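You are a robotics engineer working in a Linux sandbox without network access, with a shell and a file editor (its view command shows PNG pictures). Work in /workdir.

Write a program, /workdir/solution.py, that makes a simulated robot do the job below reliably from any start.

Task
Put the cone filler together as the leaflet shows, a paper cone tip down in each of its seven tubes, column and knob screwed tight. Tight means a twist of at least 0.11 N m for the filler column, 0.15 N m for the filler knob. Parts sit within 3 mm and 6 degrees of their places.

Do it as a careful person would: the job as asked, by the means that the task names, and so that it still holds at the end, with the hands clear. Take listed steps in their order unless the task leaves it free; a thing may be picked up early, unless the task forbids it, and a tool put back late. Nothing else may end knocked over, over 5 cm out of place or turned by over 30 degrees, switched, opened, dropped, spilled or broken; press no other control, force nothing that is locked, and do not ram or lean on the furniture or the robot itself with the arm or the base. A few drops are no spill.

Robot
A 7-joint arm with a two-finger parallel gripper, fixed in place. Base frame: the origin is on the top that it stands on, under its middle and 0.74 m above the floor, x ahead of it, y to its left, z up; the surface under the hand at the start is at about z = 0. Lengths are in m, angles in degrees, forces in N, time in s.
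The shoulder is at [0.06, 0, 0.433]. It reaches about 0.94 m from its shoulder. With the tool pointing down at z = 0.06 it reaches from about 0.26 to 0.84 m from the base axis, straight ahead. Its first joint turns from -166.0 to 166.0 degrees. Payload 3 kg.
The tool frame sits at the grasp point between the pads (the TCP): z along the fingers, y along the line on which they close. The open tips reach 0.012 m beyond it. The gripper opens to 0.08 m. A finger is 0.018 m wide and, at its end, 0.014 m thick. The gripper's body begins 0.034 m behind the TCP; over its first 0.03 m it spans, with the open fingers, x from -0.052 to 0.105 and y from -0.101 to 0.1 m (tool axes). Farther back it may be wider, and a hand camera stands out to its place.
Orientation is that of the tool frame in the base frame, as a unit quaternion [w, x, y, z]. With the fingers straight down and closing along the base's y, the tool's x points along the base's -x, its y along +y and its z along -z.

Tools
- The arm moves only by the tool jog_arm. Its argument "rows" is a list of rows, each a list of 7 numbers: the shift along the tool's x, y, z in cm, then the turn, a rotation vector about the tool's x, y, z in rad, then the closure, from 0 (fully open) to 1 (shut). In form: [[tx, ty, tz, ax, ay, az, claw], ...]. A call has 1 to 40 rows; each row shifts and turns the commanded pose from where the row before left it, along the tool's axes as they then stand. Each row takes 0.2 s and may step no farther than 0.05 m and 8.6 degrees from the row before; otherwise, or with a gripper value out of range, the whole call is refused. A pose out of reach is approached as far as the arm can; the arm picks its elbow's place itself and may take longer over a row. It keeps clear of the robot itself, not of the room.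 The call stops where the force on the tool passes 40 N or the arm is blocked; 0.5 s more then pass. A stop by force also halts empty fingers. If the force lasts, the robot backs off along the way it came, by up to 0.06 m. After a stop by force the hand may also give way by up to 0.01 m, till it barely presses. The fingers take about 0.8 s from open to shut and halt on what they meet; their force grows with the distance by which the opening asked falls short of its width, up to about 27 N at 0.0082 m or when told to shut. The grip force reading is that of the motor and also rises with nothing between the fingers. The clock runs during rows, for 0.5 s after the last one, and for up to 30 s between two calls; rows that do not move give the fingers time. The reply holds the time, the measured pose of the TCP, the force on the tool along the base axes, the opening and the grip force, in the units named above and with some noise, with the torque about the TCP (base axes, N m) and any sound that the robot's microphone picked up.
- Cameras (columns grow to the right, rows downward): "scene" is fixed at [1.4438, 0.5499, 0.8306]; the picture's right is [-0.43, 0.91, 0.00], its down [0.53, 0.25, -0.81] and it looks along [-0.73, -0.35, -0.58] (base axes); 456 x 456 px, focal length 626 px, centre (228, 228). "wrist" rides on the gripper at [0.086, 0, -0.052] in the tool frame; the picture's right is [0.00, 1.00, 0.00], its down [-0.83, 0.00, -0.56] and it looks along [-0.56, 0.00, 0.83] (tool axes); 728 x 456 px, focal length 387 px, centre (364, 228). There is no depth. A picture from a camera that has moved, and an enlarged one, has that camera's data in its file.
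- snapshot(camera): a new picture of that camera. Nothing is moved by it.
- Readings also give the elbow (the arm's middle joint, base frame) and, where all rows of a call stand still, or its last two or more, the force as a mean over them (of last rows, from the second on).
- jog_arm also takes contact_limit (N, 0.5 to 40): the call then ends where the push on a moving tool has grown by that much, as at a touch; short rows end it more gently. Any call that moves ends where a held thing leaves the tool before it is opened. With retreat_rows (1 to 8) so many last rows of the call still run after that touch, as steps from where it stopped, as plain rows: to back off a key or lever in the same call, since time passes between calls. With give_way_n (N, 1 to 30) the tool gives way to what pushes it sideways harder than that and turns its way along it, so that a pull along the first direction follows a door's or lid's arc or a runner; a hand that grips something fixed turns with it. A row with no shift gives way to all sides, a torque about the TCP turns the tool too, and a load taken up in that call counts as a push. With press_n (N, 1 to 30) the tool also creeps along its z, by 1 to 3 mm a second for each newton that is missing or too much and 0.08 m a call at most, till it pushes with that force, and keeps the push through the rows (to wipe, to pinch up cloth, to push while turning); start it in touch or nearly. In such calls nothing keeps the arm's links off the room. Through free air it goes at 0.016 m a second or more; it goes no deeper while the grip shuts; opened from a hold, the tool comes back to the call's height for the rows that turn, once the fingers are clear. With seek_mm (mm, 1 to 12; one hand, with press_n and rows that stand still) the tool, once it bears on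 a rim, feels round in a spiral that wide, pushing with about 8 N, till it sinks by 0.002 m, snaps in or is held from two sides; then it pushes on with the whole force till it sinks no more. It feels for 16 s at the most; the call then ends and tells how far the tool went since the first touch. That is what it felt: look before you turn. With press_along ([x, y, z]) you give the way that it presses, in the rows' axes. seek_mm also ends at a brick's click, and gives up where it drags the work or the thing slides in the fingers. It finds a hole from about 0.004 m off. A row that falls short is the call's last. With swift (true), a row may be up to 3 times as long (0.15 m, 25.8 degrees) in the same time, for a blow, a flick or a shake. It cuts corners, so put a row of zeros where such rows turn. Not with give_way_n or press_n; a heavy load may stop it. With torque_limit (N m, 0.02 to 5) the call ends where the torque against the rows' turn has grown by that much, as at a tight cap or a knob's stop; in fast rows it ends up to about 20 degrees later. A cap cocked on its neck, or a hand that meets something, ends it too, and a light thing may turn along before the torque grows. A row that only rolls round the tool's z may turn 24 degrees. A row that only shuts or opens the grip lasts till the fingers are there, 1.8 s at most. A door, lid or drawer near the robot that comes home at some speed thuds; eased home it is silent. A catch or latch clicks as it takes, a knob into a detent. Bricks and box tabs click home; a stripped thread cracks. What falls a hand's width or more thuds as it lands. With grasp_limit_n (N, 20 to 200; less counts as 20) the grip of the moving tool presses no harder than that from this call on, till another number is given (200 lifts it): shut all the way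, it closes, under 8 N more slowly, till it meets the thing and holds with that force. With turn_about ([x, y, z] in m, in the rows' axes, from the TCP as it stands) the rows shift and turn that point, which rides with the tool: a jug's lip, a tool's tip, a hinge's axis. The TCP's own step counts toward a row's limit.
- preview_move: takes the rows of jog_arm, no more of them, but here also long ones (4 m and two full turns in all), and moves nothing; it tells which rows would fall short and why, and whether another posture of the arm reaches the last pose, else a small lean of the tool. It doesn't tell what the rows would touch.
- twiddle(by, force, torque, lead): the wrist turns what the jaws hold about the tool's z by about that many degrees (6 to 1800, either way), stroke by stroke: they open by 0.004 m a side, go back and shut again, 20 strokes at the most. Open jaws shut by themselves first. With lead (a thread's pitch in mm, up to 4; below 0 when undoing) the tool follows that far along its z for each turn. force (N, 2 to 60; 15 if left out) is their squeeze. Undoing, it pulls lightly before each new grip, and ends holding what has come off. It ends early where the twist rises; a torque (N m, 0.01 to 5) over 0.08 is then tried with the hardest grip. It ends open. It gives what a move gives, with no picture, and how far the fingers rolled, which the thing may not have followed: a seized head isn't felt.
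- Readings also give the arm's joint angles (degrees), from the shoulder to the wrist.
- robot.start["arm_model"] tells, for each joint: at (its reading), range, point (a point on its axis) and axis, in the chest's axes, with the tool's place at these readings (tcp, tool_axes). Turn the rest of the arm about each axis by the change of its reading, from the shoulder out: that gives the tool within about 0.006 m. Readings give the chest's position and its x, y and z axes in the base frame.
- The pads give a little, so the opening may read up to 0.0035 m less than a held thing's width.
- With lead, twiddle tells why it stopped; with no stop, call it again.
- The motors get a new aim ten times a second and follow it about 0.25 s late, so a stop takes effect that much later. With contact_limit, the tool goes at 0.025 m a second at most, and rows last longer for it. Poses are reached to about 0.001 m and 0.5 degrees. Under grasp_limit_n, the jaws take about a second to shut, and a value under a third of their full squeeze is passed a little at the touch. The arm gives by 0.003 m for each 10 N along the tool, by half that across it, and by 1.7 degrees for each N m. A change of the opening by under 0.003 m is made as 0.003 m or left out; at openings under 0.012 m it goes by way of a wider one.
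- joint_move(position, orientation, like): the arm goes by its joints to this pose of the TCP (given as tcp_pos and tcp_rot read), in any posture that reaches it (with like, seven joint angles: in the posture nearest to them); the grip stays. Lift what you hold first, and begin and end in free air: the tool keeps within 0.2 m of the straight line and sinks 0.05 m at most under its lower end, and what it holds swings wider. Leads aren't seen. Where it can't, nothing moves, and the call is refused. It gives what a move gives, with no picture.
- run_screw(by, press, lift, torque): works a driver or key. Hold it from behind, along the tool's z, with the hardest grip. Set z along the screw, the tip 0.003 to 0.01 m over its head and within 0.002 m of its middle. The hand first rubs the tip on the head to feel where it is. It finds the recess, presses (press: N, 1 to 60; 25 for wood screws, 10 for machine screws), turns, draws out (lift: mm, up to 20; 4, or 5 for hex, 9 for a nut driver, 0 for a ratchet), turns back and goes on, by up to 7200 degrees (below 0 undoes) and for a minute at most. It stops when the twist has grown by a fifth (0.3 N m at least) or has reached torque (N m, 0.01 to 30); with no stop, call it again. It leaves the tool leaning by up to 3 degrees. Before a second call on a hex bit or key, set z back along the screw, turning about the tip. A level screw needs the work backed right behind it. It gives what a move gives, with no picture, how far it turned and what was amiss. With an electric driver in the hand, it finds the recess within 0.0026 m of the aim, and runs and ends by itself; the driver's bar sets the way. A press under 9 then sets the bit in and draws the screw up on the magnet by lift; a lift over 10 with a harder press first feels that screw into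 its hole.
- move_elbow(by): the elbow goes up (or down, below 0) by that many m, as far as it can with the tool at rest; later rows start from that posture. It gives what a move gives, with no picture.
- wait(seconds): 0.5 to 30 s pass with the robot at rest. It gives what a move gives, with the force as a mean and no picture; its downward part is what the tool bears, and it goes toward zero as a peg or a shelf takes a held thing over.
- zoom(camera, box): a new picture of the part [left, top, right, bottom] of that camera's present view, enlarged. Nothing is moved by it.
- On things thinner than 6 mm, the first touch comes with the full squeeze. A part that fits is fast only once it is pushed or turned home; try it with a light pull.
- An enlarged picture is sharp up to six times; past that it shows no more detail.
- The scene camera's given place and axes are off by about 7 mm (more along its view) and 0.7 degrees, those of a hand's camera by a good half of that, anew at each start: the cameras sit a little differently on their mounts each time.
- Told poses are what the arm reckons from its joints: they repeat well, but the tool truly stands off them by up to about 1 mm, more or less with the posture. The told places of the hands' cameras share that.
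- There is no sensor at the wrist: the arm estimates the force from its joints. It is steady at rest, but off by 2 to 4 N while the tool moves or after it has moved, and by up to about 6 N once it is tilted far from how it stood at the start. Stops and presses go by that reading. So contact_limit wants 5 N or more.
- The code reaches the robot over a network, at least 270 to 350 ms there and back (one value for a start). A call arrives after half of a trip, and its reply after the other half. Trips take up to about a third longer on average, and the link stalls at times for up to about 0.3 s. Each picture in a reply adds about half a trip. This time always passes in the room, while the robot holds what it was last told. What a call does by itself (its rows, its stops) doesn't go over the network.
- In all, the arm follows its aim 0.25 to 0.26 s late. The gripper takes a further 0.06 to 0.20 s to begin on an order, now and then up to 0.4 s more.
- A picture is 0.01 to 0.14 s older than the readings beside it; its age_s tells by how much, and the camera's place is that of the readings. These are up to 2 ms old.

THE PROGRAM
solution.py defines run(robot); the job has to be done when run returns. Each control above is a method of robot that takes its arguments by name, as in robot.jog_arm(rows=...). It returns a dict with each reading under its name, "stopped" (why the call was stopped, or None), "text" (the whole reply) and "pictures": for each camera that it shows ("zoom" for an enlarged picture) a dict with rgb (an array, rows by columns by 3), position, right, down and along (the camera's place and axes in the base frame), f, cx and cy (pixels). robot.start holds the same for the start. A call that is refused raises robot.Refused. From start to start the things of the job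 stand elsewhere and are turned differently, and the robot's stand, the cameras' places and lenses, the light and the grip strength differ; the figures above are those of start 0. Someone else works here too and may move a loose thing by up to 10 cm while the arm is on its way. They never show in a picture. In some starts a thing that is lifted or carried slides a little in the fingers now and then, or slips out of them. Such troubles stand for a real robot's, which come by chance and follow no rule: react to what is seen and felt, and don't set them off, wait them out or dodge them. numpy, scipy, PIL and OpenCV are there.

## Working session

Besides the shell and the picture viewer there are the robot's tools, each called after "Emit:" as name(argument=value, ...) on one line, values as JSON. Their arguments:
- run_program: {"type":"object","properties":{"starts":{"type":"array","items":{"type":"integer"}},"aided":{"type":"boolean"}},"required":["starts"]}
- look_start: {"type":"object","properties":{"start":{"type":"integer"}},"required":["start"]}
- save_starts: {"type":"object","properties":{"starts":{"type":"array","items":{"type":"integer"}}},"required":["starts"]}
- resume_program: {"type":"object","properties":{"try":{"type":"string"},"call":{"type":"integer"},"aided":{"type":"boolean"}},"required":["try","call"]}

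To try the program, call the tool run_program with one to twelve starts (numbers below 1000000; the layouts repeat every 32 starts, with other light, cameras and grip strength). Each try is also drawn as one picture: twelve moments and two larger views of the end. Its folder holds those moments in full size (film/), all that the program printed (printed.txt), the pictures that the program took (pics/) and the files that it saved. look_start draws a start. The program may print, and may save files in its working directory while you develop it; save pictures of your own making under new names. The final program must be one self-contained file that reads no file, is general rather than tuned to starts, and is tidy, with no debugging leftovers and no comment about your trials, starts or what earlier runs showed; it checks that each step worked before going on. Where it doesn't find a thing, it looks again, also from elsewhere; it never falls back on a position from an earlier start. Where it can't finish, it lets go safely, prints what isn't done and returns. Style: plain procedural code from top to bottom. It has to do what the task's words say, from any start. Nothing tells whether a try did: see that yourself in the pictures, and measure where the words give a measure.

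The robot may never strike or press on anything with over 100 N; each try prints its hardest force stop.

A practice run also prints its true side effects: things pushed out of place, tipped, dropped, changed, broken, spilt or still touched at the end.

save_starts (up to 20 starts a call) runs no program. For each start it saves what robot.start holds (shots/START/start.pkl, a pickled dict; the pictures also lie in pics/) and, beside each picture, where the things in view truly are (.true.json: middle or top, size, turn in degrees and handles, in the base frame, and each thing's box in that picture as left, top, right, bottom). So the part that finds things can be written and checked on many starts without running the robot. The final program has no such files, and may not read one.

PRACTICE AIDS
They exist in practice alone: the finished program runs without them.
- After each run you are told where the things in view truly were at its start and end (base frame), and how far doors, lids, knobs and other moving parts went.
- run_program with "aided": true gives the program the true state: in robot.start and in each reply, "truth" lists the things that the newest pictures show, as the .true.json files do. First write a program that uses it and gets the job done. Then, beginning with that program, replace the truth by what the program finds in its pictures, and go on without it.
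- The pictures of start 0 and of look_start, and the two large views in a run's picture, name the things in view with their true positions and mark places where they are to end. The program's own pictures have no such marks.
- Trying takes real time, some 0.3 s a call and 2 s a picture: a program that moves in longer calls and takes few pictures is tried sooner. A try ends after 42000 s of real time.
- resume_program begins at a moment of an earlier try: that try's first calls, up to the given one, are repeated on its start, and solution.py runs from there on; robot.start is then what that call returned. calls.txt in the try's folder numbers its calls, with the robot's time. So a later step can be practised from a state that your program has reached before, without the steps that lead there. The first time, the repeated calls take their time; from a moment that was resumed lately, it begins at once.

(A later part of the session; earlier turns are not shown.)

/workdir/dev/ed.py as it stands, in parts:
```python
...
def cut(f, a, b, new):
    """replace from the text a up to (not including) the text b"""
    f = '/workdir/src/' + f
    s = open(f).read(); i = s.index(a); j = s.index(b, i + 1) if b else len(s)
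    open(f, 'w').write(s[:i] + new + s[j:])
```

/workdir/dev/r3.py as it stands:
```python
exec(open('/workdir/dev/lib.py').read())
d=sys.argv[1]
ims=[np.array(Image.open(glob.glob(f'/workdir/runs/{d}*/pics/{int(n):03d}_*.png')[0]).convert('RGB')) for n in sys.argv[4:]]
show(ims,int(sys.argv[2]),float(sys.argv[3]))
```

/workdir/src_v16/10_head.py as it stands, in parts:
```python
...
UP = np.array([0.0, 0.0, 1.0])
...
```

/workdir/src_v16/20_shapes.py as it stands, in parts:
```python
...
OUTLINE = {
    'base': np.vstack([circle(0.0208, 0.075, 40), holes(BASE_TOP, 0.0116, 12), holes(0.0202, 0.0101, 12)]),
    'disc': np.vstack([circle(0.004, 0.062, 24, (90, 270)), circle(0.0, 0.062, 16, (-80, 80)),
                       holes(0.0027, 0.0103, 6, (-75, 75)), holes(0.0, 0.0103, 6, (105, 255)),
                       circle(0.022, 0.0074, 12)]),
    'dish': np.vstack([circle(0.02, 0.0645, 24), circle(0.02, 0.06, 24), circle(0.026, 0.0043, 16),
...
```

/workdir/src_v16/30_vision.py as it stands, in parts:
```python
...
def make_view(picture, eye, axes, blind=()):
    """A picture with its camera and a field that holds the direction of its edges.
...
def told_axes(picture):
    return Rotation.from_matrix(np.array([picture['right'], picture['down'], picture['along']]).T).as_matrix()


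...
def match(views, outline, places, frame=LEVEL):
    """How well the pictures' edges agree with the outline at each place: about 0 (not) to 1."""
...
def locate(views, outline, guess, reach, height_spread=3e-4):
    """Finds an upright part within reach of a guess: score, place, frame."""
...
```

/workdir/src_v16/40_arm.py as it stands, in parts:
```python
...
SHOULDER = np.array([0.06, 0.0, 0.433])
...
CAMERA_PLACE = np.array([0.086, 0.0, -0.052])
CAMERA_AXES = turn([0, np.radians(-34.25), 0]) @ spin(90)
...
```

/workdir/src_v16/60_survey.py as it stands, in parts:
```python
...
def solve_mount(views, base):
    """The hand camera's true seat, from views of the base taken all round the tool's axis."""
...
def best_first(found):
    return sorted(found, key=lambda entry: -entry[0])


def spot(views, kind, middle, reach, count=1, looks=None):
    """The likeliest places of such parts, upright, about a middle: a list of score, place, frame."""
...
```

Emit:
run_program(starts=[256,257])

```text
start 256: the program ran to its end; ended at 1210 s after 536 calls; force stops 0; side effects: none; picture: runs/091_start256/film.png
truly, at the start (base frame, m): filler base middle [0.488, 0.069, 0.017], turned 178.0 degrees; guide disc middle [0.732, 0.034, 0.011], turned 113.0 degrees; cone tube middle [0.822, 0.222, 0.059], turned -175.0 degrees; paper cone middle [0.339, 0.272, 0.061], turned -177.0 degrees; cone tube middle [0.78, 0.219, 0.059], turned -175.0 degrees; paper cone middle [0.297, 0.27, 0.061], turned -177.0 degrees; cone tube middle [0.738, 0.215, 0.059], turned -175.0 degrees; paper cone middle [0.255, 0.268, 0.061], turned -177.0 degrees; cone tube middle [0.696, 0.212, 0.059], turned -175.0 degrees; paper cone middle [0.213, 0.266, 0.061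], turned -177.0 degrees; cone tube middle [0.805, 0.17, 0.059], turned -175.0 degrees; paper cone middle [0.32, 0.221, 0.061], turned -177.0 degrees; cone tube middle [0.763, 0.167, 0.059], turned -175.0 degrees; paper cone middle [0.278, 0.219, 0.061], turned -177.0 degrees; cone tube middle [0.721, 0.164, 0.059], turned -175.0 degrees; paper cone middle [0.236, 0.217, 0.061], turned -177.0 degrees
truly, at the end (base frame, m): filler base middle [0.487, 0.069, 0.017], turned 179.0 degrees; guide disc middle [0.487, 0.069, 0.073], turned 75.0 degrees; cone tube middle [0.52, 0.041, 0.063], turned 18.0 degrees; paper cone middle [0.528, 0.077, 0.069], turned 162.0 degrees; cone tube middle [0.453, 0.043, 0.063], turned -67.0 degrees; paper cone middle [0.508, 0.107, 0.069], turned -145.0 degrees; cone tube middle [0.469, 0.107, 0.063], turned 157.0 degrees; paper cone middle [0.445, 0.08, 0.069], turned 146.0 degrees; cone tube middle [0.529, 0.077, 0.063], turned -149.0 degrees; paper cone middle [0.485, 0.025, 0.069], turned 65.0 degrees; cone tube middle [0.486, 0.026, 0.063], turned -152.0 degrees; paper cone middle [0.47, 0.109, 0.069], turned 167.0 degrees; cone tube middle [0.446, 0.079, 0.063], turned -9.0 degrees; paper cone middle [0.454, 0.043, 0.069], turned -128.0 degrees; cone tube middle [0.506, 0.106, 0.063], turned 77.0 degrees; paper cone middle [0.52, 0.041, 0.069], turned 163.0 degrees
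The cone filler is put together.

start 257: the program ran to its end; ended at 313 s after 177 calls; force stops 0; side effects: none; picture: runs/091_start257/film.png
truly, at the start (base frame, m): filler base middle [0.07, -0.529, 0.017], turned 13.0 degrees; guide disc middle [-0.017, -0.754, 0.011], turned -25.0 degrees; cone tube middle [0.196, -0.81, 0.059], turned 98.0 degrees; paper cone middle [0.254, -0.393, 0.061], turned 92.0 degrees; cone tube middle [0.19, -0.768, 0.059], turned 98.0 degrees; paper cone middle [0.252, -0.351, 0.061], turned 92.0 degrees; cone tube middle [0.184, -0.726, 0.059], turned 98.0 degrees; paper cone middle [0.25, -0.309, 0.061], turned 92.0 degrees; cone tube middle [0.179, -0.685, 0.059], turned 98.0 degrees; paper cone middle [0.249, -0.267, 0.061], turned 92.0 degrees; cone tube middle [0.143, -0.796, 0.059], turned 98.0 degrees; paper cone middle [0.203, -0.374, 0.061], turned 92.0 degrees; cone tube middle [0.138, -0.754, 0.059], turned 98.0 degrees; paper cone middle [0.201, -0.332, 0.061], turned 92.0 degrees; cone tube middle [0.132, -0.712, 0.059], turned 98.0 degrees; paper cone middle [0.2, -0.29, 0.061], turned 92.0 degrees
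truly, at the end (base frame, m): filler base middle [0.07, -0.529, 0.017], turned 13.0 degrees; guide disc middle [-0.017, -0.754, 0.011], turned -25.0 degrees; cone tube middle [0.196, -0.81, 0.059], turned 98.0 degrees; paper cone middle [0.254, -0.393, 0.061], turned 92.0 degrees; cone tube middle [0.19, -0.768, 0.059], turned 98.0 degrees; paper cone middle [0.252, -0.351, 0.061], turned 92.0 degrees; cone tube middle [0.184, -0.726, 0.059], turned 98.0 degrees; paper cone middle [0.25, -0.309, 0.061], turned 92.0 degrees; cone tube middle [0.179, -0.685, 0.059], turned 98.0 degrees; paper cone middle [0.249, -0.267, 0.061], turned 92.0 degrees; cone tube middle [0.143, -0.796, 0.059], turned 98.0 degrees; paper cone middle [0.203, -0.374, 0.061], turned 92.0 degrees; cone tube middle [0.138, -0.754, 0.059], turned 98.0 degrees; paper cone middle [0.201, -0.332, 0.061], turned 92.0 degrees; cone tube middle [0.132, -0.712, 0.059], turned 98.0 degrees; paper cone middle [0.2, -0.29, 0.061], turned 92.0 degrees
Setback: the hand camera could not be calibrated
Setback: the hand camera could not be calibrated
Setback: the hand camera could not be calibrated
Setback: the hand camera could not be calibrated
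Setback: the hand camera could not be calibrated
Setback: the hand camera could not be calibrated
Not done: column, disc, tube 1, tube 2, tube 3, tube 4, tube 5, tube 6, tube 7, cone 1, cone 2, cone 3, cone 4, cone 5, cone 6, cone 7, dish, knob
```

```bash
cd /workdir && cat src/30_vision.py && ls runs/091_start257/pics | head -40 && sed -n 1,40p runs/091_start257/calls.txt | cut -c1-200
```

```text
# ---------------------------------------------------------------- pictures

def make_view(picture, eye, axes, blind=()):
    """A picture with its camera and a field that holds the direction of its edges.

    blind lists clouds of points: what lies behind them in the picture is left out.
    """
    smooth = cv2.GaussianBlur(np.sqrt(picture['rgb'].astype(np.float32) + 4), (0, 0), 0.9)
    gx, gy = cv2.Sobel(smooth, cv2.CV_32F, 1, 0) / 8, cv2.Sobel(smooth, cv2.CV_32F, 0, 1) / 8
    xx, yy, xy = (gx * gx).sum(2), (gy * gy).sum(2), (gx * gy).sum(2)
    grain = float(np.sqrt(np.percentile(xx + yy, 40)))
    field = np.dstack([xx - yy, 2 * xy]) / (xx + yy + (0.08 + 2.5 * grain) ** 2)[..., None]
    view = {'rgb': picture['rgb'], 'smooth': smooth, 'field': field.astype(np.float32), 'grain': grain,
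            'eye': eye, 'axes': axes, 'f': picture['f'], 'cx': picture['cx'], 'cy': picture['cy'],
            'blind': blind, 'clear': np.pad(np.ones(np.array(xx.shape) - 4, np.float32), 2)}
    for cloud in blind:
        cv2.fillConvexPoly(view['clear'], cv2.convexHull(np.clip(project(view, cloud), -9000, 9000).astype(np.int32)), 0)
    return view


def told_axes(picture):
    return Rotation.from_matrix(np.array([picture['right'], picture['down'], picture['along']]).T).as_matrix()


def project(view, points):
    local = (points - view['eye']) @ view['axes']
    return local[..., :2] / np.maximum(local[..., 2:], 1e-3) * view['f'] + [view['cx'] - 0.5, view['cy'] - 0.5]


def sample(image, pixels):
    pixels = np.clip(pixels, -10, 10000).astype(np.float32)
    return cv2.remap(image, pixels[..., 0], pixels[..., 1], cv2.INTER_LINEAR, borderMode=cv2.BORDER_REPLICATE)


def inside(view, pixels):
    return sample(view['clear'], pixels).reshape(pixels.shape[:-1]) > 0.99


def trace(view, outline, places, frame):
    """Pixels and edge normals of an outline, for the part standing at each of these places."""
    axis = frame[:, 2]
    front = view['eye'] - places
    front = front - np.outer(front @ axis, axis)
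    facing = np.stack([unit(front), np.cross(axis, unit(front)), np.broadcast_to(axis, front.shape)], 1)
    sine = np.minimum(abs(outline[:, 1] * outline[:, 5]) / (np.linalg.norm(front, axis=1)[:, None] + 1e-9), 0.6)
    widened = outline[:, :3] * np.stack([1 + 0 * sine, (1 - sine ** 2) ** -0.5, 1 + 0 * sine], -1)
    points = places[:, None] + widened @ facing + outline[:, 6:] @ frame.T
    pixels = project(view, points)
    tangents = unit(project(view, points + outline[:, 3:6] @ facing * 1e-4) - pixels)
    return pixels, tangents[..., ::-1] * [1, -1]


def match(views, outline, places, frame=LEVEL):
    """How well the pictures' edges agree with the outline at each place: about 0 (not) to 1."""
    places = np.atleast_2d(places)
    total, weight = np.zeros(len(places)), np.zeros(len(places))
    for view in views:
        for first in range(0, len(places), 4000):
            batch = slice(first, first + 4000)
            pixels, n = trace(view, outline, places[batch], frame)
            field, seen = sample(view['field'], pixels), inside(view, pixels)
            agree = field[..., 0] * (n[..., 0] ** 2 - n[..., 1] ** 2) + field[..., 1] * 2 * n[..., 0] * n[..., 1]
            total[batch] += (agree * seen).mean(1)
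            weight[batch] += seen.mean(1)
    return total / np.maximum(weight, 0.6 * len(views))


def grid(middle, reach, step):
    ticks = np.arange(-round(reach / step), round(reach / step) + 1) * step
    x, y = np.meshgrid(ticks, ticks, indexing='ij')
    return np.stack([x, y, 0 * x], -1) + middle


def search(views, outline, places, frame=LEVEL):
    """The best of these places, with the best turn of a ring of holes: score, place, frame."""
    places, in_hole = places.reshape(-1, 3), outline[:, 6:].any(1)
    best = (-1.0, places[0], frame)
    if in_hole.any():
        places = places[np.argsort(-match(views, outline[~in_hole], places, frame))[:60]]
    for angle in np.arange(0, PITCH, PITCH / 17) if in_hole.any() else [0]:
        scores = match(views, outline, places, frame @ spin(angle))
        if scores.max() > best[0]:
            best = (scores.max(), places[scores.argmax()], frame @ spin(angle))
    return best


def nearest_edges(view, pixels, normals, reach):
    """For each pixel, the strongest edge nearby along its normal, and whether there is one."""
    steps = np.arange(-reach - 1, reach + 1.01, 0.5)
    profile = sample(view['smooth'], pixels[:, None] + normals[:, None] * steps[:, None])
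    slope, steps = np.linalg.norm(profile[:, 2:] - profile[:, :-2], axis=2), steps[1:-1]
    slope = ndimage.gaussian_filter1d(slope, 1.0, axis=1, mode='nearest')
    middle = slope[:, 1:-1]
    peak = (middle >= slope[:, :-2]) & (middle > slope[:, 2:]) & (middle > 0.05 + 1.5 * view['grain'])
    merit = np.where(peak, np.sqrt(middle) * np.exp(-(steps[1:-1] / reach) ** 2), 0)
    rows, k = np.arange(len(pixels)), merit.argmax(1) + 1
    a, b, c = slope[rows, k - 1], slope[rows, k], slope[rows, k + 1]
    shift = steps[k] + np.clip(0.25 * (a - c) / np.minimum(a - 2 * b + c, -1e-6), -0.25, 0.25)
    return pixels + normals * shift[:, None], (merit.max(1) > 0) & inside(view, pixels)


def fit_edges(scene, guess, spread, reaches=(4, 2.5, 1.5, 1.5)):
    """Adjusts numbers until the outlines that scene(numbers) lists lie on the pictures' edges.

    scene gives (view, outline, place, frame) entries; spread is how far off each guess may be.
    Returns the numbers and the share of the outlines' points that found their edge.
    """
    guess, spread = np.array(guess, float), np.array(spread, float)

    def traces(scaled):
        return [(view, *(part[0] for part in trace(view, outline, place[None], frame)))
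                for view, outline, place, frame in scene(guess + scaled * spread)]

    def misses(scaled):
        return np.concatenate([((pixels - edge) * normals).sum(1)[found] for (_, pixels, _), (normals, edge, found)
                               in zip(traces(scaled), targets)])

    def tempered(scaled):
        miss = misses(scaled) * 3 / reach
        return np.r_[np.sign(miss) * np.sqrt(np.log1p(miss ** 2)) * reach / 3, scaled * 0.5]

    scaled = np.zeros(len(guess))
    for reach in reaches:
        targets = [(normals, *nearest_edges(view, pixels, normals, reach)) for view, pixels, normals in traces(scaled)]
        scaled = least_squares(tempered, scaled, max_nfev=12).x
    shown = sum(inside(view, pixels).sum() for view, pixels, _ in traces(scaled))
    return guess + scaled * spread, (abs(misses(scaled)) < 1.0).sum() / max(shown, 1)


def refine(views, outline, place, frame=LEVEL, height_spread=3e-4):
    """A part's place and its turn about the upright, from a near guess: share of edges found, place, frame."""
    numbers, share = fit_edges(lambda v: [(view, outline, v[:3], spin(v[3]) @ frame) for view in views],
                               [*place, 0], [0.003, 0.003, height_spread, 3])
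    return share, numbers[:3], spin(numbers[3]) @ frame


def shrink(view, place, grain):
    """The view reduced so that a pixel spans about this length at the place."""
    scale = np.linalg.norm(place - view['eye']) / view['f'] / grain
    if scale > 0.85:
        return view
    rgb = cv2.resize(view['rgb'], None, fx=scale, fy=scale, interpolation=cv2.INTER_AREA)
    lens = {name: view[name] * scale for name in ('f', 'cx', 'cy')}
    return make_view({'rgb': rgb, **lens}, view['eye'], view['axes'], view['blind'])


def locate(views, outline, guess, reach, height_spread=3e-4):
    """Finds an upright part within reach of a guess: score, place, frame."""
    grain = 0.001 if abs(outline[:, :2]).max() > 0.03 else 0.0005
    coarse = [shrink(view, guess + UP * outline[:, 2].max(), grain) for view in views]
    _, place, frame = search(coarse, outline, grid(guess, reach, 1.5 * grain))
    _, place, frame = refine(coarse, outline, place, frame, height_spread)
    _, place, frame = refine(views, outline, place, frame, height_spread)
    return match(coarse, outline, place, frame)[0], place, frame

000_scene.json
000_scene.png
000_wrist.json
000_wrist.png
002_scene.json
002_scene.png
004_wrist.json
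004_wrist.png
007_wrist.json
007_wrist.png
011_wrist.json
011_wrist.png
013_wrist.json
013_wrist.png
017_zoom.json
017_zoom.png
019_zoom.json
019_zoom.png
022_zoom.json
022_zoom.png
025_zoom.json
025_zoom.png
027_zoom.json
027_zoom.png
030_zoom.json
030_zoom.png
032_zoom.json
032_zoom.png
035_zoom.json
035_zoom.png
037_scene.json
037_scene.png
041_wrist.json
041_wrist.png
043_wrist.json
043_wrist.png
047_wrist.json
047_wrist.png
049_wrist.json
049_wrist.png
1 1.0 s jog_arm
2 1.3 s snapshot
3 4.6 s joint_move
4 5.0 s snapshot
5 7.6 s joint_move
6 7.9 s snapshot
7 12.8 s joint_move
8 14.4 s joint_move
9 14.7 s snapshot
10 16.8 s joint_move
11 17.1 s snapshot
12 20.3 s joint_move
13 21.5 s joint_move
14 21.9 s zoom
15 25.2 s joint_move
16 25.6 s zoom
17 29.0 s joint_move
18 29.4 s zoom
19 32.7 s joint_move
20 33.0 s zoom
21 34.8 s joint_move
22 35.1 s zoom
23 38.5 s joint_move
24 39.0 s zoom
25 42.4 s joint_move
26 42.8 s zoom
27 46.1 s joint_move
28 46.5 s zoom
29 48.7 s jog_arm
30 49.1 s snapshot
31 51.6 s joint_move
32 55.3 s joint_move
33 55.8 s snapshot
34 58.3 s joint_move
35 58.6 s snapshot
36 63.5 s joint_move
37 65.7 s joint_move
38 66.0 s snapshot
39 67.9 s joint_move
40 68.3 s snapshot
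```

View /workdir/runs/091_start257/film.png

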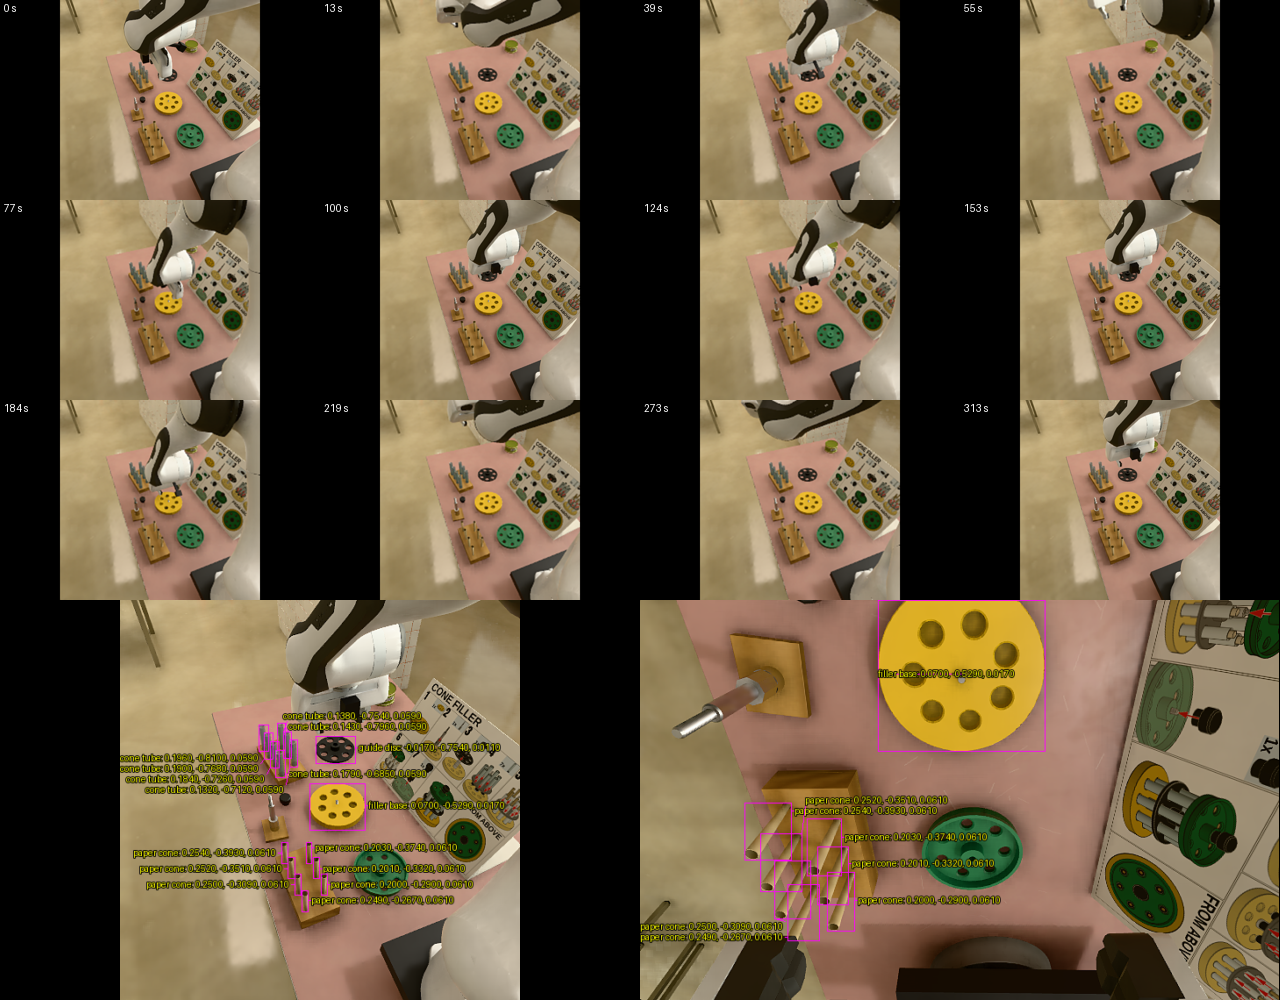

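```bash
cd /workdir && cat src/60_survey.py | sed -n 1,175p; cat runs/091_start257/pics/004_wrist.json | head -c 700; ls dev | tr '\n' ' '
```

```text
# ---------------------------------------------------------------- finding things

# For each part: the colour that gives it away, at which height and over which radius, the share
# of that patch which must show it, and the height at which the part's foot starts out.
LOOKS = {'base': ('yellow', 0.022, 0.07, 0.5, 0.0), 'disc': ('black', 0.004, 0.06, 0.35, 0.0),
         'dish': ('green', 0.015, 0.06, 0.5, 0.0), 'knob': ('black', 0.02, 0.012, 0.5, 0.0),
         'column': ('yellow', 0.015, 0.028, 0.3, 0.01), 'tube': ('yellow', 0.022, 0.02, 0.2, 0.006),
         'cone': ('yellow', 0.022, 0.02, 0.2, 0.006)}
# The same for what a part may have landed on: the bare table, the base, a rack.
LANDINGS = (('table', 0.0, 0.02, 0.3, 0.0), ('yellow', 0.022, 0.02, 0.2, 0.022), ('yellow', 0.026, 0.02, 0.2, 0.026))
TABLE_TINT, CLIPPED = np.float32([1.27, 1.0, 0.93]), 252


def remount(view, mount):
    eye, axes = camera_pose(*view['tool'], mount)
    return {**view, 'eye': eye, 'axes': axes}


def solve_mount(views, base):
    """The hand camera's true seat, from views of the base taken all round the tool's axis."""
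    def misses(numbers):
        mount = numbers[:6] * spread
        seen = [remount(view, mount) for view, _ in sights]
        return np.concatenate([(view['eye'] + view['axes'] @ local - [*numbers[6:], 0]) / local[2] * [500, 500, 300]
                               for view, (_, local) in zip(seen, sights)] + [numbers[:6]])

    spread, mount = np.array([0.003] * 3 + [0.006] * 3), np.zeros(6)
    for reach in (0.02, 0.004):
        sights = []
        for view in (remount(view, mount) for view in views):
            score, place, _ = locate([view], OUTLINE['base'], base, reach, 0.005)
            if score > 0.55:
                sights.append((view, (place - view['eye']) @ view['axes']))
        if len(sights) < 6:
            return None
        fit = least_squares(misses, [0] * 6 + [*base[:2]], loss='soft_l1', f_scale=2)
        mount, base = fit.x[:6] * spread, np.array([*fit.x[6:], 0])
        if abs(fit.fun).max() > 12:
            return None
    return mount, base


def without_cast(rgb):
    """A picture with its colour cast taken out, as judged by the table: the pinkest large thing in it.

    A table so bright that its red is clipped tells nothing.
    """
    smooth = cv2.GaussianBlur(rgb, (0, 0), 1).astype(np.float32) + 4
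    some = smooth[::4, ::4].reshape(-1, 3)
    tints = some / some[:, 1:2]
    pink = tints[:, 0] * tints[:, 2] * (tints[:, 0] < 1.7) * (some[:, 0] > 0.4 * np.percentile(some[:, 0], 70))
    table = pink > np.percentile(pink, 90) - 0.05
    return smooth if np.median(some[table, 0]) > CLIPPED else smooth * TABLE_TINT / np.median(tints[table], 0)


def colour_mask(view, colour):
    """Where the picture shows a colour. Base and wood are yellow; the table is pink, or white where all is overexposed."""
    r, g, b = np.moveaxis(without_cast(view['rgb']), -1, 0)
    light = np.percentile(np.maximum(r, g), 70)
    pink = (r > 1.12 * g) & (r - g > 1.15 * (g - b)) & (r > 0.25 * light)
    table = pink | ((view['rgb'][..., 0] > CLIPPED).mean() > 0.3) & (r > CLIPPED) & (b > 0.9 * g)
    yellow, green = (b < 0.7 * g) & (g > 0.58 * r) & (g < 1.05 * r) & ~table, g > 1.15 * r
    masks = {'pink': pink, 'table': table, 'yellow': yellow, 'green': green, 'any': table | yellow | green,
             'black': (np.maximum(np.maximum(r, g), b) < 0.55 * light) & (r < 1.25 * g)}
    return masks[colour].astype(np.float32)


def colour_share(views, colour, cells):
    """For each cell, the share of the views in which it shows this colour."""
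    total, count = 0, 1e-6
    for view in views:
        pixels = project(view, cells)
        seen = inside(view, pixels)
        total, count = total + sample(colour_mask(view, colour), pixels) * seen, count + seen
    return total / count


def round_patch(radius, step):
    patch = (gap(grid(0, radius, step), 0) <= radius).astype(np.float32)
    return patch / patch.sum()


def best_first(found):
    return sorted(found, key=lambda entry: -entry[0])


def spot(views, kind, middle, reach, count=1, looks=None):
    """The likeliest places of such parts, upright, about a middle: a list of score, place, frame."""
    colour, height, radius, least, foot = looks or LOOKS[kind]
    outline, cells, views = OUTLINE[kind], grid(flat(middle), reach, 0.004), past_plate(views, kind)
    share = cv2.filter2D(colour_share(views, colour, cells + UP * height), -1, round_patch(radius, 0.004))
    if foot:
        share *= cv2.filter2D(colour_share(views, 'table', cells), -1, round_patch(0.016, 0.004)) < 0.35
    places = (cells[share > least][:, None] + grid(UP * foot, 0.0013, 0.0013).reshape(-1, 3)).reshape(-1, 3)
    coarse = [shrink(view, middle, 0.001) for view in views]
    scores, found = match(coarse, outline[~outline[:, 6:].any(1)][::2], places), []
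    while len(found) < count + 3 and len(places):
        best = places[scores.argmax()]
        found.append(search(coarse, outline, grid(best, 0.002, 0.0007)))
        apart = gap(places, best) > 0.022
        places, scores = places[apart], scores[apart]
    if kind == 'cone':
        found = [entry for entry in found if search(views, OUTLINE['tube'], grid(entry[1], 0.003, 0.001))[0] < entry[0] - 0.1]
    return best_first(found)


def lying_pose(kind, middle, heading, slope):
    """Place and frame of a part that lies on the table with its top toward a heading."""
    heights, radii = np.array(PROFILE[kind])
    frame = spin(heading) @ tip(90 - slope)
    return flat(middle - frame[:, 2] * heights[-1] / 2) - UP * (radii * frame[2, 0] + heights * frame[2, 2]).min(), frame


def middle_of(part):
    return part['place'] + part['frame'][:, 2] * BULK[part['kind']][-1][1] / 2


def hidden_patch(kind, heading, slope, ray, step):
    """What a lying part hides of the level plane at half its height, seen along a ray, on a grid about its middle."""
    heights, radii = PROFILE[kind]
    size, (place, frame) = round(0.08 / step), lying_pose(kind, np.zeros(3), heading, slope)
    rings = [place - UP * max(radii) + circle(z, r, 24)[:, :3] @ frame.T for z, r in zip(heights, radii)]
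    patch = np.zeros((8 * size + 4, 8 * size + 4), np.uint8)
    for points in map(np.vstack, zip(rings, rings[1:])):
        pixels = (points - np.outer(points[:, 2] / ray[2], ray))[:, 1::-1] / step * 4 + 4 * size + 2
        cv2.fillConvexPoly(patch, cv2.convexHull(pixels.astype(np.int32)), 255)
    return cv2.resize(patch, None, fx=0.25, fy=0.25, interpolation=cv2.INTER_AREA) / 255


def spot_lying(views, kind, middle, reach, step, headings, count=1):
    """Where such parts lie, by their shape with bare table on both sides: a list of score, place, frame.

    The steel column shows against any colour. The foot of a tube or a cone is its darker end.
    """
    cells = grid(flat(middle) + UP * max(PROFILE[kind][1]), reach + 0.08, step)
    bare = colour_share(views, 'any' if kind == 'column' else 'table', cells).astype(np.float32)
    merit, angles = np.full(bare.shape, -1.0), np.zeros((*bare.shape, 2))
    for heading, slope in itertools.product(headings, REST_SLOPES[kind]):
        on = np.mean([hidden_patch(kind, heading, slope, view['eye'] - middle, step) for view in views], 0)
        beside = cv2.dilate(on, (round_patch(0.004, step) > 0).astype(np.uint8)) - on
        sides = [beside * (grid(0, 0.08, step) @ spin(heading)[:, 1] * side > 0) for side in (-1, 1)]
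        left, right = (cv2.filter2D(bare, -1, side / side.sum() - on / on.sum()) for side in sides)
        score = (np.minimum(left, right) + (left + right) / 2) / 2
        angles[score > merit], merit = (heading, slope), np.maximum(merit, score)
    merit[gap(cells, middle) > reach], found = -1, []
    for _ in range(count):
        k = np.unravel_index(merit.argmax(), merit.shape)
        poses = [lying_pose(kind, cells[k], *(angles[k] + [flip, 0])) for flip in ((0,) if kind in SCREWED else (0, 180))]
        feet = [flat(place + np.outer([0.004, 0.006, 0.008], frame[:, 2])) + UP * 1.8 * PROFILE[kind][1][0]
                for place, frame in poses]
        shades = [sum(sample(view['smooth'], project(view, foot)[None]).sum() for view in views) for foot in feet]
        found.append((merit[k], *poses[np.argmin(shades)]))
        merit[gap(cells, cells[k]) < 0.035] = -1
    return found


def fit_lying_column(views, part):
    """Moves the lying column until there is colour round it and none on it: score, place, frame.

    It may rest on other things. Its height and slope take two views to tell.
    """
    def pose(scaled):
        v = scaled * spread
        frame = spin(v[3]) @ part['frame'] @ tip(v[4])
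        return middle_of(part) + v[:3] - frame[:, 2] * length / 2, frame

    def shortfall(scaled):
        place, frame = pose(scaled)
        on, beside = (np.mean([sample(mask, trace(view, points, place[None], frame)[0]) for view, mask in zip(views, masks)])
                      for points in (ON_COLUMN, BY_COLUMN))
        return on - beside + 0.001 * scaled @ scaled

    length, stereo, scaled = BULK['column'][-1][1], len(views) > 1, np.zeros(5)
{"position": [0.1542, -0.5348, 0.5468], "right": [0.9996, 0.0291, 0.0025], "down": [0.0267, -0.9449, 0.3266], "along": [0.0118, -0.3264, -0.9452], "f": 386.7, "cx": 364.0, "cy": 228.0, "age_s": 0.026}c1.py c2.py c3.py c4.py c5.py cg.py dbg.py e.py e1.py e10.py e11.py e12.py e2.py e3.py e4.py e5.py e6.py e7.py e8.py e9.py ed.py ends.py final.py g1.py g2.py g3.py g4.py g5.py g6.py g7.py g8.py g9.py geo.py h1.py h2.py h3.py h4.py h5.py h6.py h7.py j1.py j2.py j3.py j4.py k1.py k2.py k3.py k4.py kin.py l1.py l2.py l3.py l4.py l5.py l6.py l7.py lg.sh lib.py m1.py mc.py mc2.py mk.py mk2.py mont.py n1.py n2.py n3.py n4.py n5.py n6.py n7.py n8.py n9.py p1.py q1.py q2.py q3.py q4.py q5.py r1.py r10.py r11.py r12.py r13.py r14.py r2.py r3.py r4.py r5.py r6.py r7.py r8.py r9.py s1.py s2.py s3.py sh.sh st.py t.py t1.py t2.py t3.py t4.py t5.py t6.py t7.py t8.py tr.py tw.py tw2.py v.py v2.py x1.py x10.py x11.py x12.py x13.py x14.py x15.py x16.py x17.py x18.py x19.py x2.py x20.py x21.py x22.py x23.py x24.py x25.py x26.py x27.py x28.py x29.py x3.py x4.py x5.py x6.py x7.py x8.py x9.py xlib.py y1.py y2.py y3.py y4.py y5.py y6.py z1.py 
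```

```bash
cd /workdir && python3 dev/r3.py 091_start257 3 0.55 004 007 011 013 017 027
```

```text
(no output)
```

View /workdir/tmp/m.png

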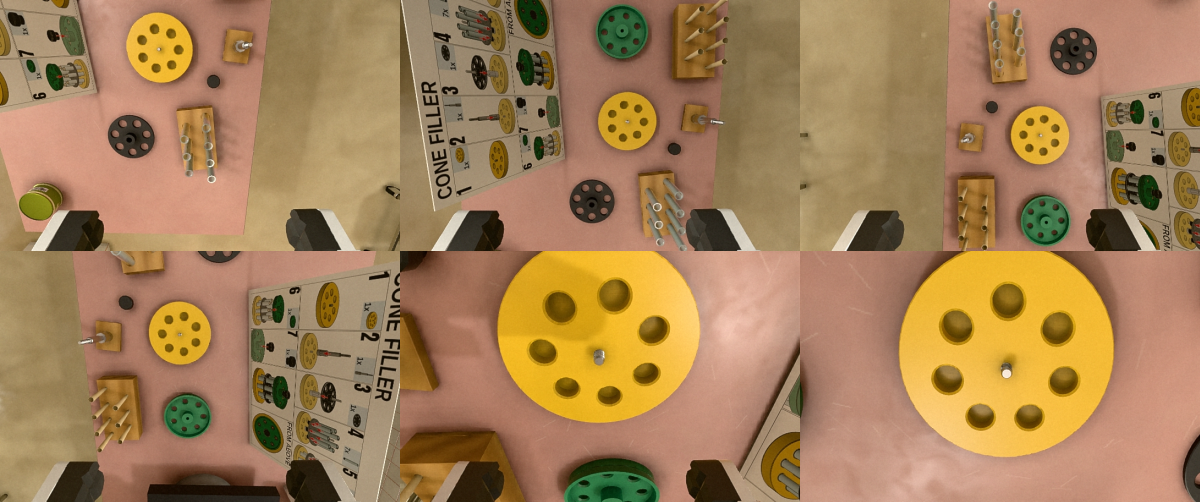

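```bash
cd /workdir && cat dev/lib.py | head -40; cat > dev/u1.py <<'E'
import glob, json, sys
from PIL import Image
exec(''.join(open(f).read() for f in sorted(glob.glob('/workdir/src/[0-9]*.py'))))
def log(*a): pass
def mm(v): return np.round(np.asarray(v) * 1000, 1).tolist()
def load(f):
    j = json.load(open(f[:-4] + '.json')); j['rgb'] = np.array(Image.open(f).convert('RGB'))
    return make_view(j, np.array(j['position']), told_axes(j))
if __name__ == '__main__':
    for n in ('002_scene', '004_wrist', '007_wrist', '011_wrist', '013_wrist'):
        v = load(f'/workdir/runs/091_start257/pics/{n}.png')
        print(n, [(round(float(s), 2), mm(p)[:2]) for s, p, _ in spot([v], 'base', SHOULDER, 0.75)])
E
python3 dev/u1.py
```

```text
import glob, pickle, json, time, sys
from PIL import Image
def log(*a): pass
def mm(v): return np.round(np.asarray(v) * 1000, 1).tolist()
for f in sorted(glob.glob('/workdir/src/[0-9]*.py')): exec(compile(open(f).read(), f, 'exec'))
def overlay(view, items, sc=1):
    im = cv2.resize(view['rgb'], None, fx=sc, fy=sc, interpolation=cv2.INTER_CUBIC)
    for o, p, F in items:
        for u in trace(view, o, np.array(p)[None], F)[0][0]:
            if abs(u).max() < 5000: cv2.circle(im, (int((u[0] + .5) * sc), int((u[1] + .5) * sc)), 1, (0, 255, 255), -1)
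    return im
def show(ims, cols=2, sc=1, name='m'):
    if sc != 1: ims = [cv2.resize(i, None, fx=sc, fy=sc, interpolation=cv2.INTER_AREA) for i in ims]
    w = max(i.shape[1] for i in ims); h = max(i.shape[0] for i in ims)
    M = Image.new('RGB', (w * cols, h * ((len(ims) + cols - 1) // cols)))
    for k, i in enumerate(ims): M.paste(Image.fromarray(i), (w * (k % cols), h * (k // cols)))
    M.save(f'/workdir/tmp/{name}.png')
def truth(i, name):
    return [t for t in json.load(open(f'/workdir/shots/{i % 32}/pics/000_scene.true.json'))['things'] if t['name'] == name]
def load(f, mount=None):
    d = pickle.load(open(f, 'rb'))
    eye, axes = (d['eye'], d['axes']) if mount is None else camera_pose(*d['tool'], mount)
    return {**d, **make_view({'rgb': d['rgb'], 'f': d['f'], 'cx': d['cx'] if 'cx' in d else d['centre'][0] + .5, 'cy': d['cy'] if 'cy' in d else d['centre'][1] + .5}, eye, axes, d.get('blind', ()))}
002_scene [(0.94, [75.3, -528.6]), (0.26, [63.2, -510.1]), (0.2, [96.6, -532.8]), (0.19, [85.9, -512.8])]
004_wrist [(0.93, [61.3, -532.0]), (0.24, [80.6, -540.6]), (0.21, [80.6, -521.4]), (0.19, [64.7, -510.1])]
007_wrist [(0.92, [64.6, -535.3]), (0.17, [232.7, -286.1]), (0.13, [75.2, -555.4]), (0.1, [243.9, -267.4])]
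011_wrist [(0.94, [70.7, -522.7]), (0.27, [89.3, -531.3]), (0.17, [250.1, -348.6]), (0.16, [88.8, -508.8])]
013_wrist [(0.92, [73.3, -525.3]), (0.15, [83.2, -504.6]), (0.12, [-341.9, -31.4]), (0.11, [379.9, -70.0])]
```

```bash
cd /workdir && cat > dev/u2.py <<'E'
exec(open('/workdir/dev/u1.py').read().split("if __name__")[0])
fs = sorted(glob.glob('/workdir/runs/091_start257/pics/*_zoom.png'))[:8]
views = []
for f in fs:
    v = load(f); axes = v['axes'] @ CAMERA_AXES.T; place = v['eye'] - axes @ CAMERA_PLACE
    views.append({**v, 'tool': (place, axes)})
    print(f[-12:], mm(place), round(v['f'], 1))
for base in (np.array([0.0707, -0.5227, 0]), np.array([0.070, -0.529, 0])):
    print('guess', base)
    def misses(numbers):
        mount = numbers[:6] * spread
        seen = [remount(view, mount) for view, _ in sights]
        return np.concatenate([(view['eye'] + view['axes'] @ local - [*numbers[6:], 0]) / local[2] * [500, 500, 300]
                               for view, (_, local) in zip(seen, sights)] + [numbers[:6]])
    spread, mount = np.array([0.003] * 3 + [0.006] * 3), np.zeros(6)
    for reach in (0.02, 0.004):
        sights = []
        for view in (remount(view, mount) for view in views):
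            score, place, _ = locate([view], OUTLINE['base'], base, reach, 0.005)
            print('  ', reach, round(score, 2), mm(place - base))
            if score > 0.55:
                sights.append((view, (place - view['eye']) @ view['axes']))
        fit = least_squares(misses, [0] * 6 + [*base[:2]], loss='soft_l1', f_scale=2)
        mount, base = fit.x[:6] * spread, np.array([*fit.x[6:], 0])
        print(len(sights), mm(mount), mm(base), np.round(fit.fun, 1).tolist())
E
python3 dev/u2.py
```

```text
017_zoom.png [70.1, -522.7, 124.7] 386.7
019_zoom.png [69.0, -522.4, 123.9] 386.7
022_zoom.png [69.8, -522.0, 123.8] 386.7
025_zoom.png [70.6, -523.0, 124.0] 386.7
027_zoom.png [70.4, -522.1, 229.6] 657.5
030_zoom.png [69.6, -522.0, 229.1] 657.3
032_zoom.png [69.2, -522.4, 229.0] 657.5
035_zoom.png [70.0, -522.5, 229.1] 657.3
guess [ 0.0707 -0.5227  0.    ]
   0.02 0.28 [-2.3, -0.2, 2.6]
   0.02 0.75 [-2.3, -9.7, 8.8]
   0.02 0.27 [-1.4, -13.9, 1.7]
   0.02 0.27 [-13.6, -4.0, 0.1]
   0.02 0.97 [-0.9, -3.3, 11.4]
   0.02 0.97 [-6.2, -5.0, 11.7]
   0.02 0.97 [-4.7, -10.3, 11.7]
   0.02 0.97 [0.6, -8.6, 11.5]
5 [1.6, 2.3, 11.9, -3.5, -12.4, -0.8] [68.2, -529.4, 0.0] [1.6, 0.2, -3.3, -0.0, 0.2, 0.7, -0.5, 0.4, 1.0, -1.0, -0.3, 0.9, -0.5, -0.5, 0.7, 0.5, 0.8, 4.0, -0.6, -2.1, -0.1]
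   0.004 0.95 [-0.1, -2.5, 0.8]
   0.004 0.94 [-2.6, -0.2, 0.7]
   0.004 0.96 [0.1, 2.2, 1.0]
   0.004 0.95 [2.5, -0.4, 0.9]
   0.004 0.97 [0.4, 0.2, 1.1]
   0.004 0.97 [-0.3, 0.6, 1.4]
   0.004 0.97 [-0.9, -0.2, 1.1]
   0.004 0.97 [-0.2, -0.6, 1.0]
8 [-3.5, 1.9, 11.4, -5.1, 4.0, -0.7] [68.1, -529.6, 0.0] [0.1, 0.1, -0.0, -0.2, -0.3, -0.3, 0.2, -0.1, -0.0, 0.6, -0.5, 0.0, -0.4, 0.5, 0.1, -0.3, 0.1, 0.3, -0.1, 0.0, 0.2, -0.2, 0.4, 0.2, -1.2, 0.6, 3.8, -0.9, 0.7, -0.1]
guess [ 0.07  -0.529  0.   ]
   0.02 0.72 [-0.1, 0.3, 7.9]
   0.02 0.82 [-2.8, -2.4, 8.5]
   0.02 0.19 [2.2, -5.2, -2.5]
   0.02 0.26 [-12.8, 2.1, 0.4]
   0.02 0.97 [-0.2, 3.0, 11.4]
   0.02 0.97 [-5.5, 1.3, 11.6]
   0.02 0.97 [-4.0, -4.0, 11.7]
   0.02 0.97 [1.3, -2.3, 11.5]
6 [1.6, 0.8, 11.0, -9.1, -12.1, -0.3] [67.7, -529.1, 0.0] [-0.7, 2.4, -3.4, -0.2, 0.1, -2.4, 0.8, -0.2, 1.7, 0.2, -0.2, 1.9, -0.2, -1.1, 1.8, 0.5, -1.1, 1.7, 0.5, 0.3, 3.7, -1.5, -2.0, -0.0]
   0.004 0.95 [1.0, -2.8, 1.7]
   0.004 0.94 [-2.1, -1.2, 1.5]
   0.004 0.96 [-0.3, 1.9, 1.9]
   0.004 0.95 [2.9, 0.0, 1.9]
   0.004 0.97 [0.8, 0.0, 1.9]
   0.004 0.97 [-0.0, 0.3, 2.2]
   0.004 0.97 [-0.5, -0.7, 2.0]
   0.004 0.97 [0.4, -0.9, 1.9]
8 [-3.5, 2.0, 11.4, -5.2, 4.0, -0.7] [68.1, -529.6, 0.0] [0.1, 0.1, 0.0, -0.1, -0.3, -0.4, 0.2, -0.1, -0.0, 0.6, -0.4, 0.1, -0.4, 0.5, 0.0, -0.3, 0.1, 0.3, -0.2, 0.0, 0.3, -0.3, 0.4, 0.2, -1.2, 0.7, 3.8, -0.9, 0.7, -0.1]
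```

```bash
cd /workdir && python3 - <<'E'
import sys; sys.path.insert(0,'dev')
from ed import *
cut('60_survey.py', "    spread, mount = np.array([0.003] * 3", "\n\ndef without_cast", '''    spread, mount = np.array([0.003, 0.003, 0.005, 0.006, 0.006, 0.006]), np.zeros(6)
    for reach, heights, needed in ((0.025, (-0.012, 0, 0.012), 3), (0.01, (0,), 3), (0.004, (0,), 6)):
        sights = []
        for view in (remount(view, mount) for view in views):
            score, place, _ = best_first(locate([view], OUTLINE['base'], base + UP * z, reach, 0.005) for z in heights)[0]
            if score > 0.55:
                sights.append((view, (place - view['eye']) @ view['axes']))
        if len(sights) < needed:
            return None
        fit = least_squares(misses, [0] * 6 + [*base[:2]], loss='soft_l1', f_scale=2)
        mount, base = fit.x[:6] * spread, np.array([*fit.x[6:], 0])
    return (mount, base) if abs(fit.fun).max() < 12 else None
''')
E
cat > dev/u3.py <<'E'
exec(open('/workdir/dev/u1.py').read().split("if __name__")[0])
import pickle, time
ms = {}
for f in glob.glob('/workdir/runs/*/mark_survey.pkl'):
    try: ms[f.split('start')[1].split('/')[0]] = pickle.load(open(f, 'rb'))[0]['mount']
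    except Exception as e: pass
M = np.array(list(ms.values())); print(len(M), 'sd', mm(M.std(0)), 'max', mm(abs(M).max(0)))
fs = sorted(glob.glob('/workdir/runs/091_start257/pics/*_zoom.png'))[:8]
for extra, off in (([0, 0, 0], [0, 0]), ([0, 0, -0.009], [0.005, 0]), ([0.006, -0.006, 0.03], [-0.01, 0.0]), ([0.006, 0.008, 0.017], [0, 0.008])):
    views = []
    for f in fs:
        v = load(f); axes = v['axes'] @ CAMERA_AXES.T; place = v['eye'] - axes @ CAMERA_PLACE + axes @ extra
        views.append({**v, 'tool': (place, axes)})
    t = time.time(); r = solve_mount(views, np.array([0.0707 + off[0], -0.5227 + off[1], 0]))
    print(extra, r and (mm(r[0][:3] + extra), mm(r[0][3:]), mm(r[1])), round(time.time() - t, 1))
E
python3 dev/u3.py
```

```text
102 sd [3.6, 2.5, 4.6, 3.0, 3.5, 0.7] max [9.6, 6.2, 11.1, 10.0, 8.3, 1.5]
[0, 0, 0] ([-3.0, 2.0, 11.0], [-5.1, 3.8, -0.7], [68.0, -529.6, 0.0]) 4.8
[0, 0, -0.009] ([-3.0, 2.0, 11.0], [-5.1, 3.8, -0.7], [68.0, -529.6, 0.0]) 4.6
[0.006, -0.006, 0.03] ([-2.8, 1.8, 11.1], [-5.6, 2.9, -1.7], [68.1, -529.6, 0.0]) 4.6
[0.006, 0.008, 0.017] ([-2.8, 2.4, 11.1], [-4.0, 3.1, 1.2], [68.0, -529.6, 0.0]) 4.6
```

```bash
cd /workdir && python3 - <<'E'
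import re
for run in ('089_start228', '090_start228', '086_start222', '086_start231'):
    L = open(f'/workdir/runs/{run}/log.txt').read().split('\n'); print(run)
    prev = None; out = []
    for l in L:
        m = re.match(r'\s+#(\d+) (\w+) t(\d+) (\[.*?\]) q (\[.*?\]) F (\[.*?\]) M (\[.*?\]) w (\S+) (\S+)', l)
        if m:
            s = eval(m[4])
            if m[2] == 'twid': cur = (int(m[3]) - prev[0], round((s[3] - prev[1][3] + 180) % 360 - 180, 1), round(s[2] - prev[1][2], 1), m[8], eval(m[5])[6])
            prev = (int(m[3]), s)
        if l.startswith('TW knob') or l.startswith('TW col'): out.append(f'{l[3:]} dt/dhead/dz/w/q7 {cur}')
    print('\n'.join(o for k, o in enumerate(out) if 'True' in o or k + 1 < len(out) and 'True' in out[k + 1] or run[:3] == '089'))
E
```

```text
089_start228
knob 900 0.172 900.0 900.0 False dt/dhead/dz/w/q7 (58, 179.3, -3.7, '0.0475', 79)
knob 900 0.172 900.0 1800.0 False dt/dhead/dz/w/q7 (58, -180.0, -3.9, '0.0475', 79)
knob 230 0.172 230.0 2030.0 False dt/dhead/dz/w/q7 (10, 130.1, -1.2, '0.0475', 120)
knob 6 0.09 6.0 2036.0 False dt/dhead/dz/w/q7 (5, -5.9, 0.0, '0.048', -78)
knob 6 0.09 6.0 2042.0 False dt/dhead/dz/w/q7 (5, -5.7, 0.0, '0.0475', -78)
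knob 6 0.09 6.0 2048.0 False dt/dhead/dz/w/q7 (5, -6.0, 1.1, '0.0475', -77)
knob 6 0.09 0.0 2048.0 True dt/dhead/dz/w/q7 (14, -6.2, -0.2, '0.0475', -76)
knob 6 0.11 6.0 2054.0 False dt/dhead/dz/w/q7 (5, -6.2, -0.1, '0.0475', -75)
knob 6 0.11 6.0 2060.0 False dt/dhead/dz/w/q7 (5, -5.8, -0.1, '0.048', -75)
knob 6 0.11 6.0 2066.0 False dt/dhead/dz/w/q7 (5, -5.9, 0.0, '0.048', -74)
knob 6 0.11 6.0 2072.0 False dt/dhead/dz/w/q7 (6, -5.9, 0.0, '0.048', -73)
knob 6 0.11 6.0 2078.0 False dt/dhead/dz/w/q7 (5, -6.0, -0.3, '0.0475', -72)
knob 6 0.11 6.0 2084.0 False dt/dhead/dz/w/q7 (5, -5.9, 0.0, '0.0475', -72)
knob 6 0.11 6.0 2090.0 False dt/dhead/dz/w/q7 (5, -5.6, 0.1, '0.048', -71)
knob 6 0.11 6.0 2096.0 False dt/dhead/dz/w/q7 (5, -6.0, 0.1, '0.048', -71)
knob 6 0.11 0.0 2096.0 True dt/dhead/dz/w/q7 (14, -6.5, -0.1, '0.048', -70)
knob 6 0.13 0.0 2096.0 True dt/dhead/dz/w/q7 (13, -1.6, -0.1, '0.0475', -74)
knob 6 0.15 0.0 2096.0 True dt/dhead/dz/w/q7 (13, -0.9, 0.0, '0.0475', -74)
knob 6 0.16 0.0 2096.0 True dt/dhead/dz/w/q7 (13, -3.2, -0.1, '0.0475', -72)
knob 6 0.17 0.0 2096.0 True dt/dhead/dz/w/q7 (13, -5.7, 0.2, '0.0475', -69)
knob 6 0.19 6.0 2102.0 False dt/dhead/dz/w/q7 (13, -7.5, 0.2, '0.0475', -67)
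knob 6 0.19 0.0 2102.0 True dt/dhead/dz/w/q7 (14, -2.8, 0.0, '0.0475', -71)
knob 6 0.21 6.0 2108.0 False dt/dhead/dz/w/q7 (5, -6.0, 0.0, '0.0475', -67)
knob 6 0.21 6.0 2114.0 False dt/dhead/dz/w/q7 (13, -6.2, 0.2, '0.0475', -66)
knob 6 0.21 0.0 2114.0 True dt/dhead/dz/w/q7 (14, -3.4, -0.1, '0.0475', -70)
090_start228
knob 10 0.172 10.0 2070.0 False dt/dhead/dz/w/q7 (5, -9.6, -0.2, '0.048', -69)
knob 10 0.172 0.0 2070.0 True dt/dhead/dz/w/q7 (14, -8.4, -0.1, '0.0475', -69)
knob 10 0.172 0.0 2070.0 True dt/dhead/dz/w/q7 (13, -3.4, -0.3, '0.048', -73)
knob 10 0.172 0.0 2070.0 True dt/dhead/dz/w/q7 (14, -2.2, -0.2, '0.048', -74)
knob 30 0.172 2.0 2072.0 True dt/dhead/dz/w/q7 (14, -2.5, -0.4, '0.048', -74)
knob 30 0.172 1.0 2073.0 True dt/dhead/dz/w/q7 (14, -3.5, -0.2, '0.048', -73)
knob 30 0.2 1.0 2074.0 True dt/dhead/dz/w/q7 (13, -6.7, -0.3, '0.047', -70)
knob 30 0.24 2.0 2076.0 True dt/dhead/dz/w/q7 (13, -2.8, -0.4, '0.0475', -73)
knob 30 0.28 1.0 2077.0 True dt/dhead/dz/w/q7 (13, -2.9, -0.4, '0.0475', -73)
086_start222
column 900 0.09 900.0 900.0 False dt/dhead/dz/w/q7 (62, 179.6, -2.3, '0.0224', 54)
column 800 0.09 450.0 1350.0 True dt/dhead/dz/w/q7 (42, -50.6, -1.2, '0.0224', -43)
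column 40 0.145 40.0 1470.0 False dt/dhead/dz/w/q7 (15, -42.4, -0.4, '0.0224', -43)
column 40 0.115 22.0 1492.0 True dt/dhead/dz/w/q7 (13, -23.4, 0.2, '0.0224', -57)
knob 10 0.172 10.0 2070.0 False dt/dhead/dz/w/q7 (6, -10.1, 0.0, '0.0479', -80)
knob 10 0.172 0.0 2070.0 True dt/dhead/dz/w/q7 (13, -7.4, -0.1, '0.0479', -82)
086_start231
column 900 0.09 900.0 900.0 False dt/dhead/dz/w/q7 (68, -179.5, -2.8, '0.0222', 61)
column 800 0.09 449.0 1349.0 True dt/dhead/dz/w/q7 (42, -37.6, -2.4, '0.0222', -47)
column 40 0.21 11.0 1360.0 True dt/dhead/dz/w/q7 (14, -23.1, 0.0, '0.0222', -59)
knob 10 0.172 10.0 2130.0 False dt/dhead/dz/w/q7 (5, -9.9, 0.0, '0.048', -77)
knob 10 0.172 0.0 2130.0 True dt/dhead/dz/w/q7 (14, -7.9, -0.1, '0.0476', -78)
```

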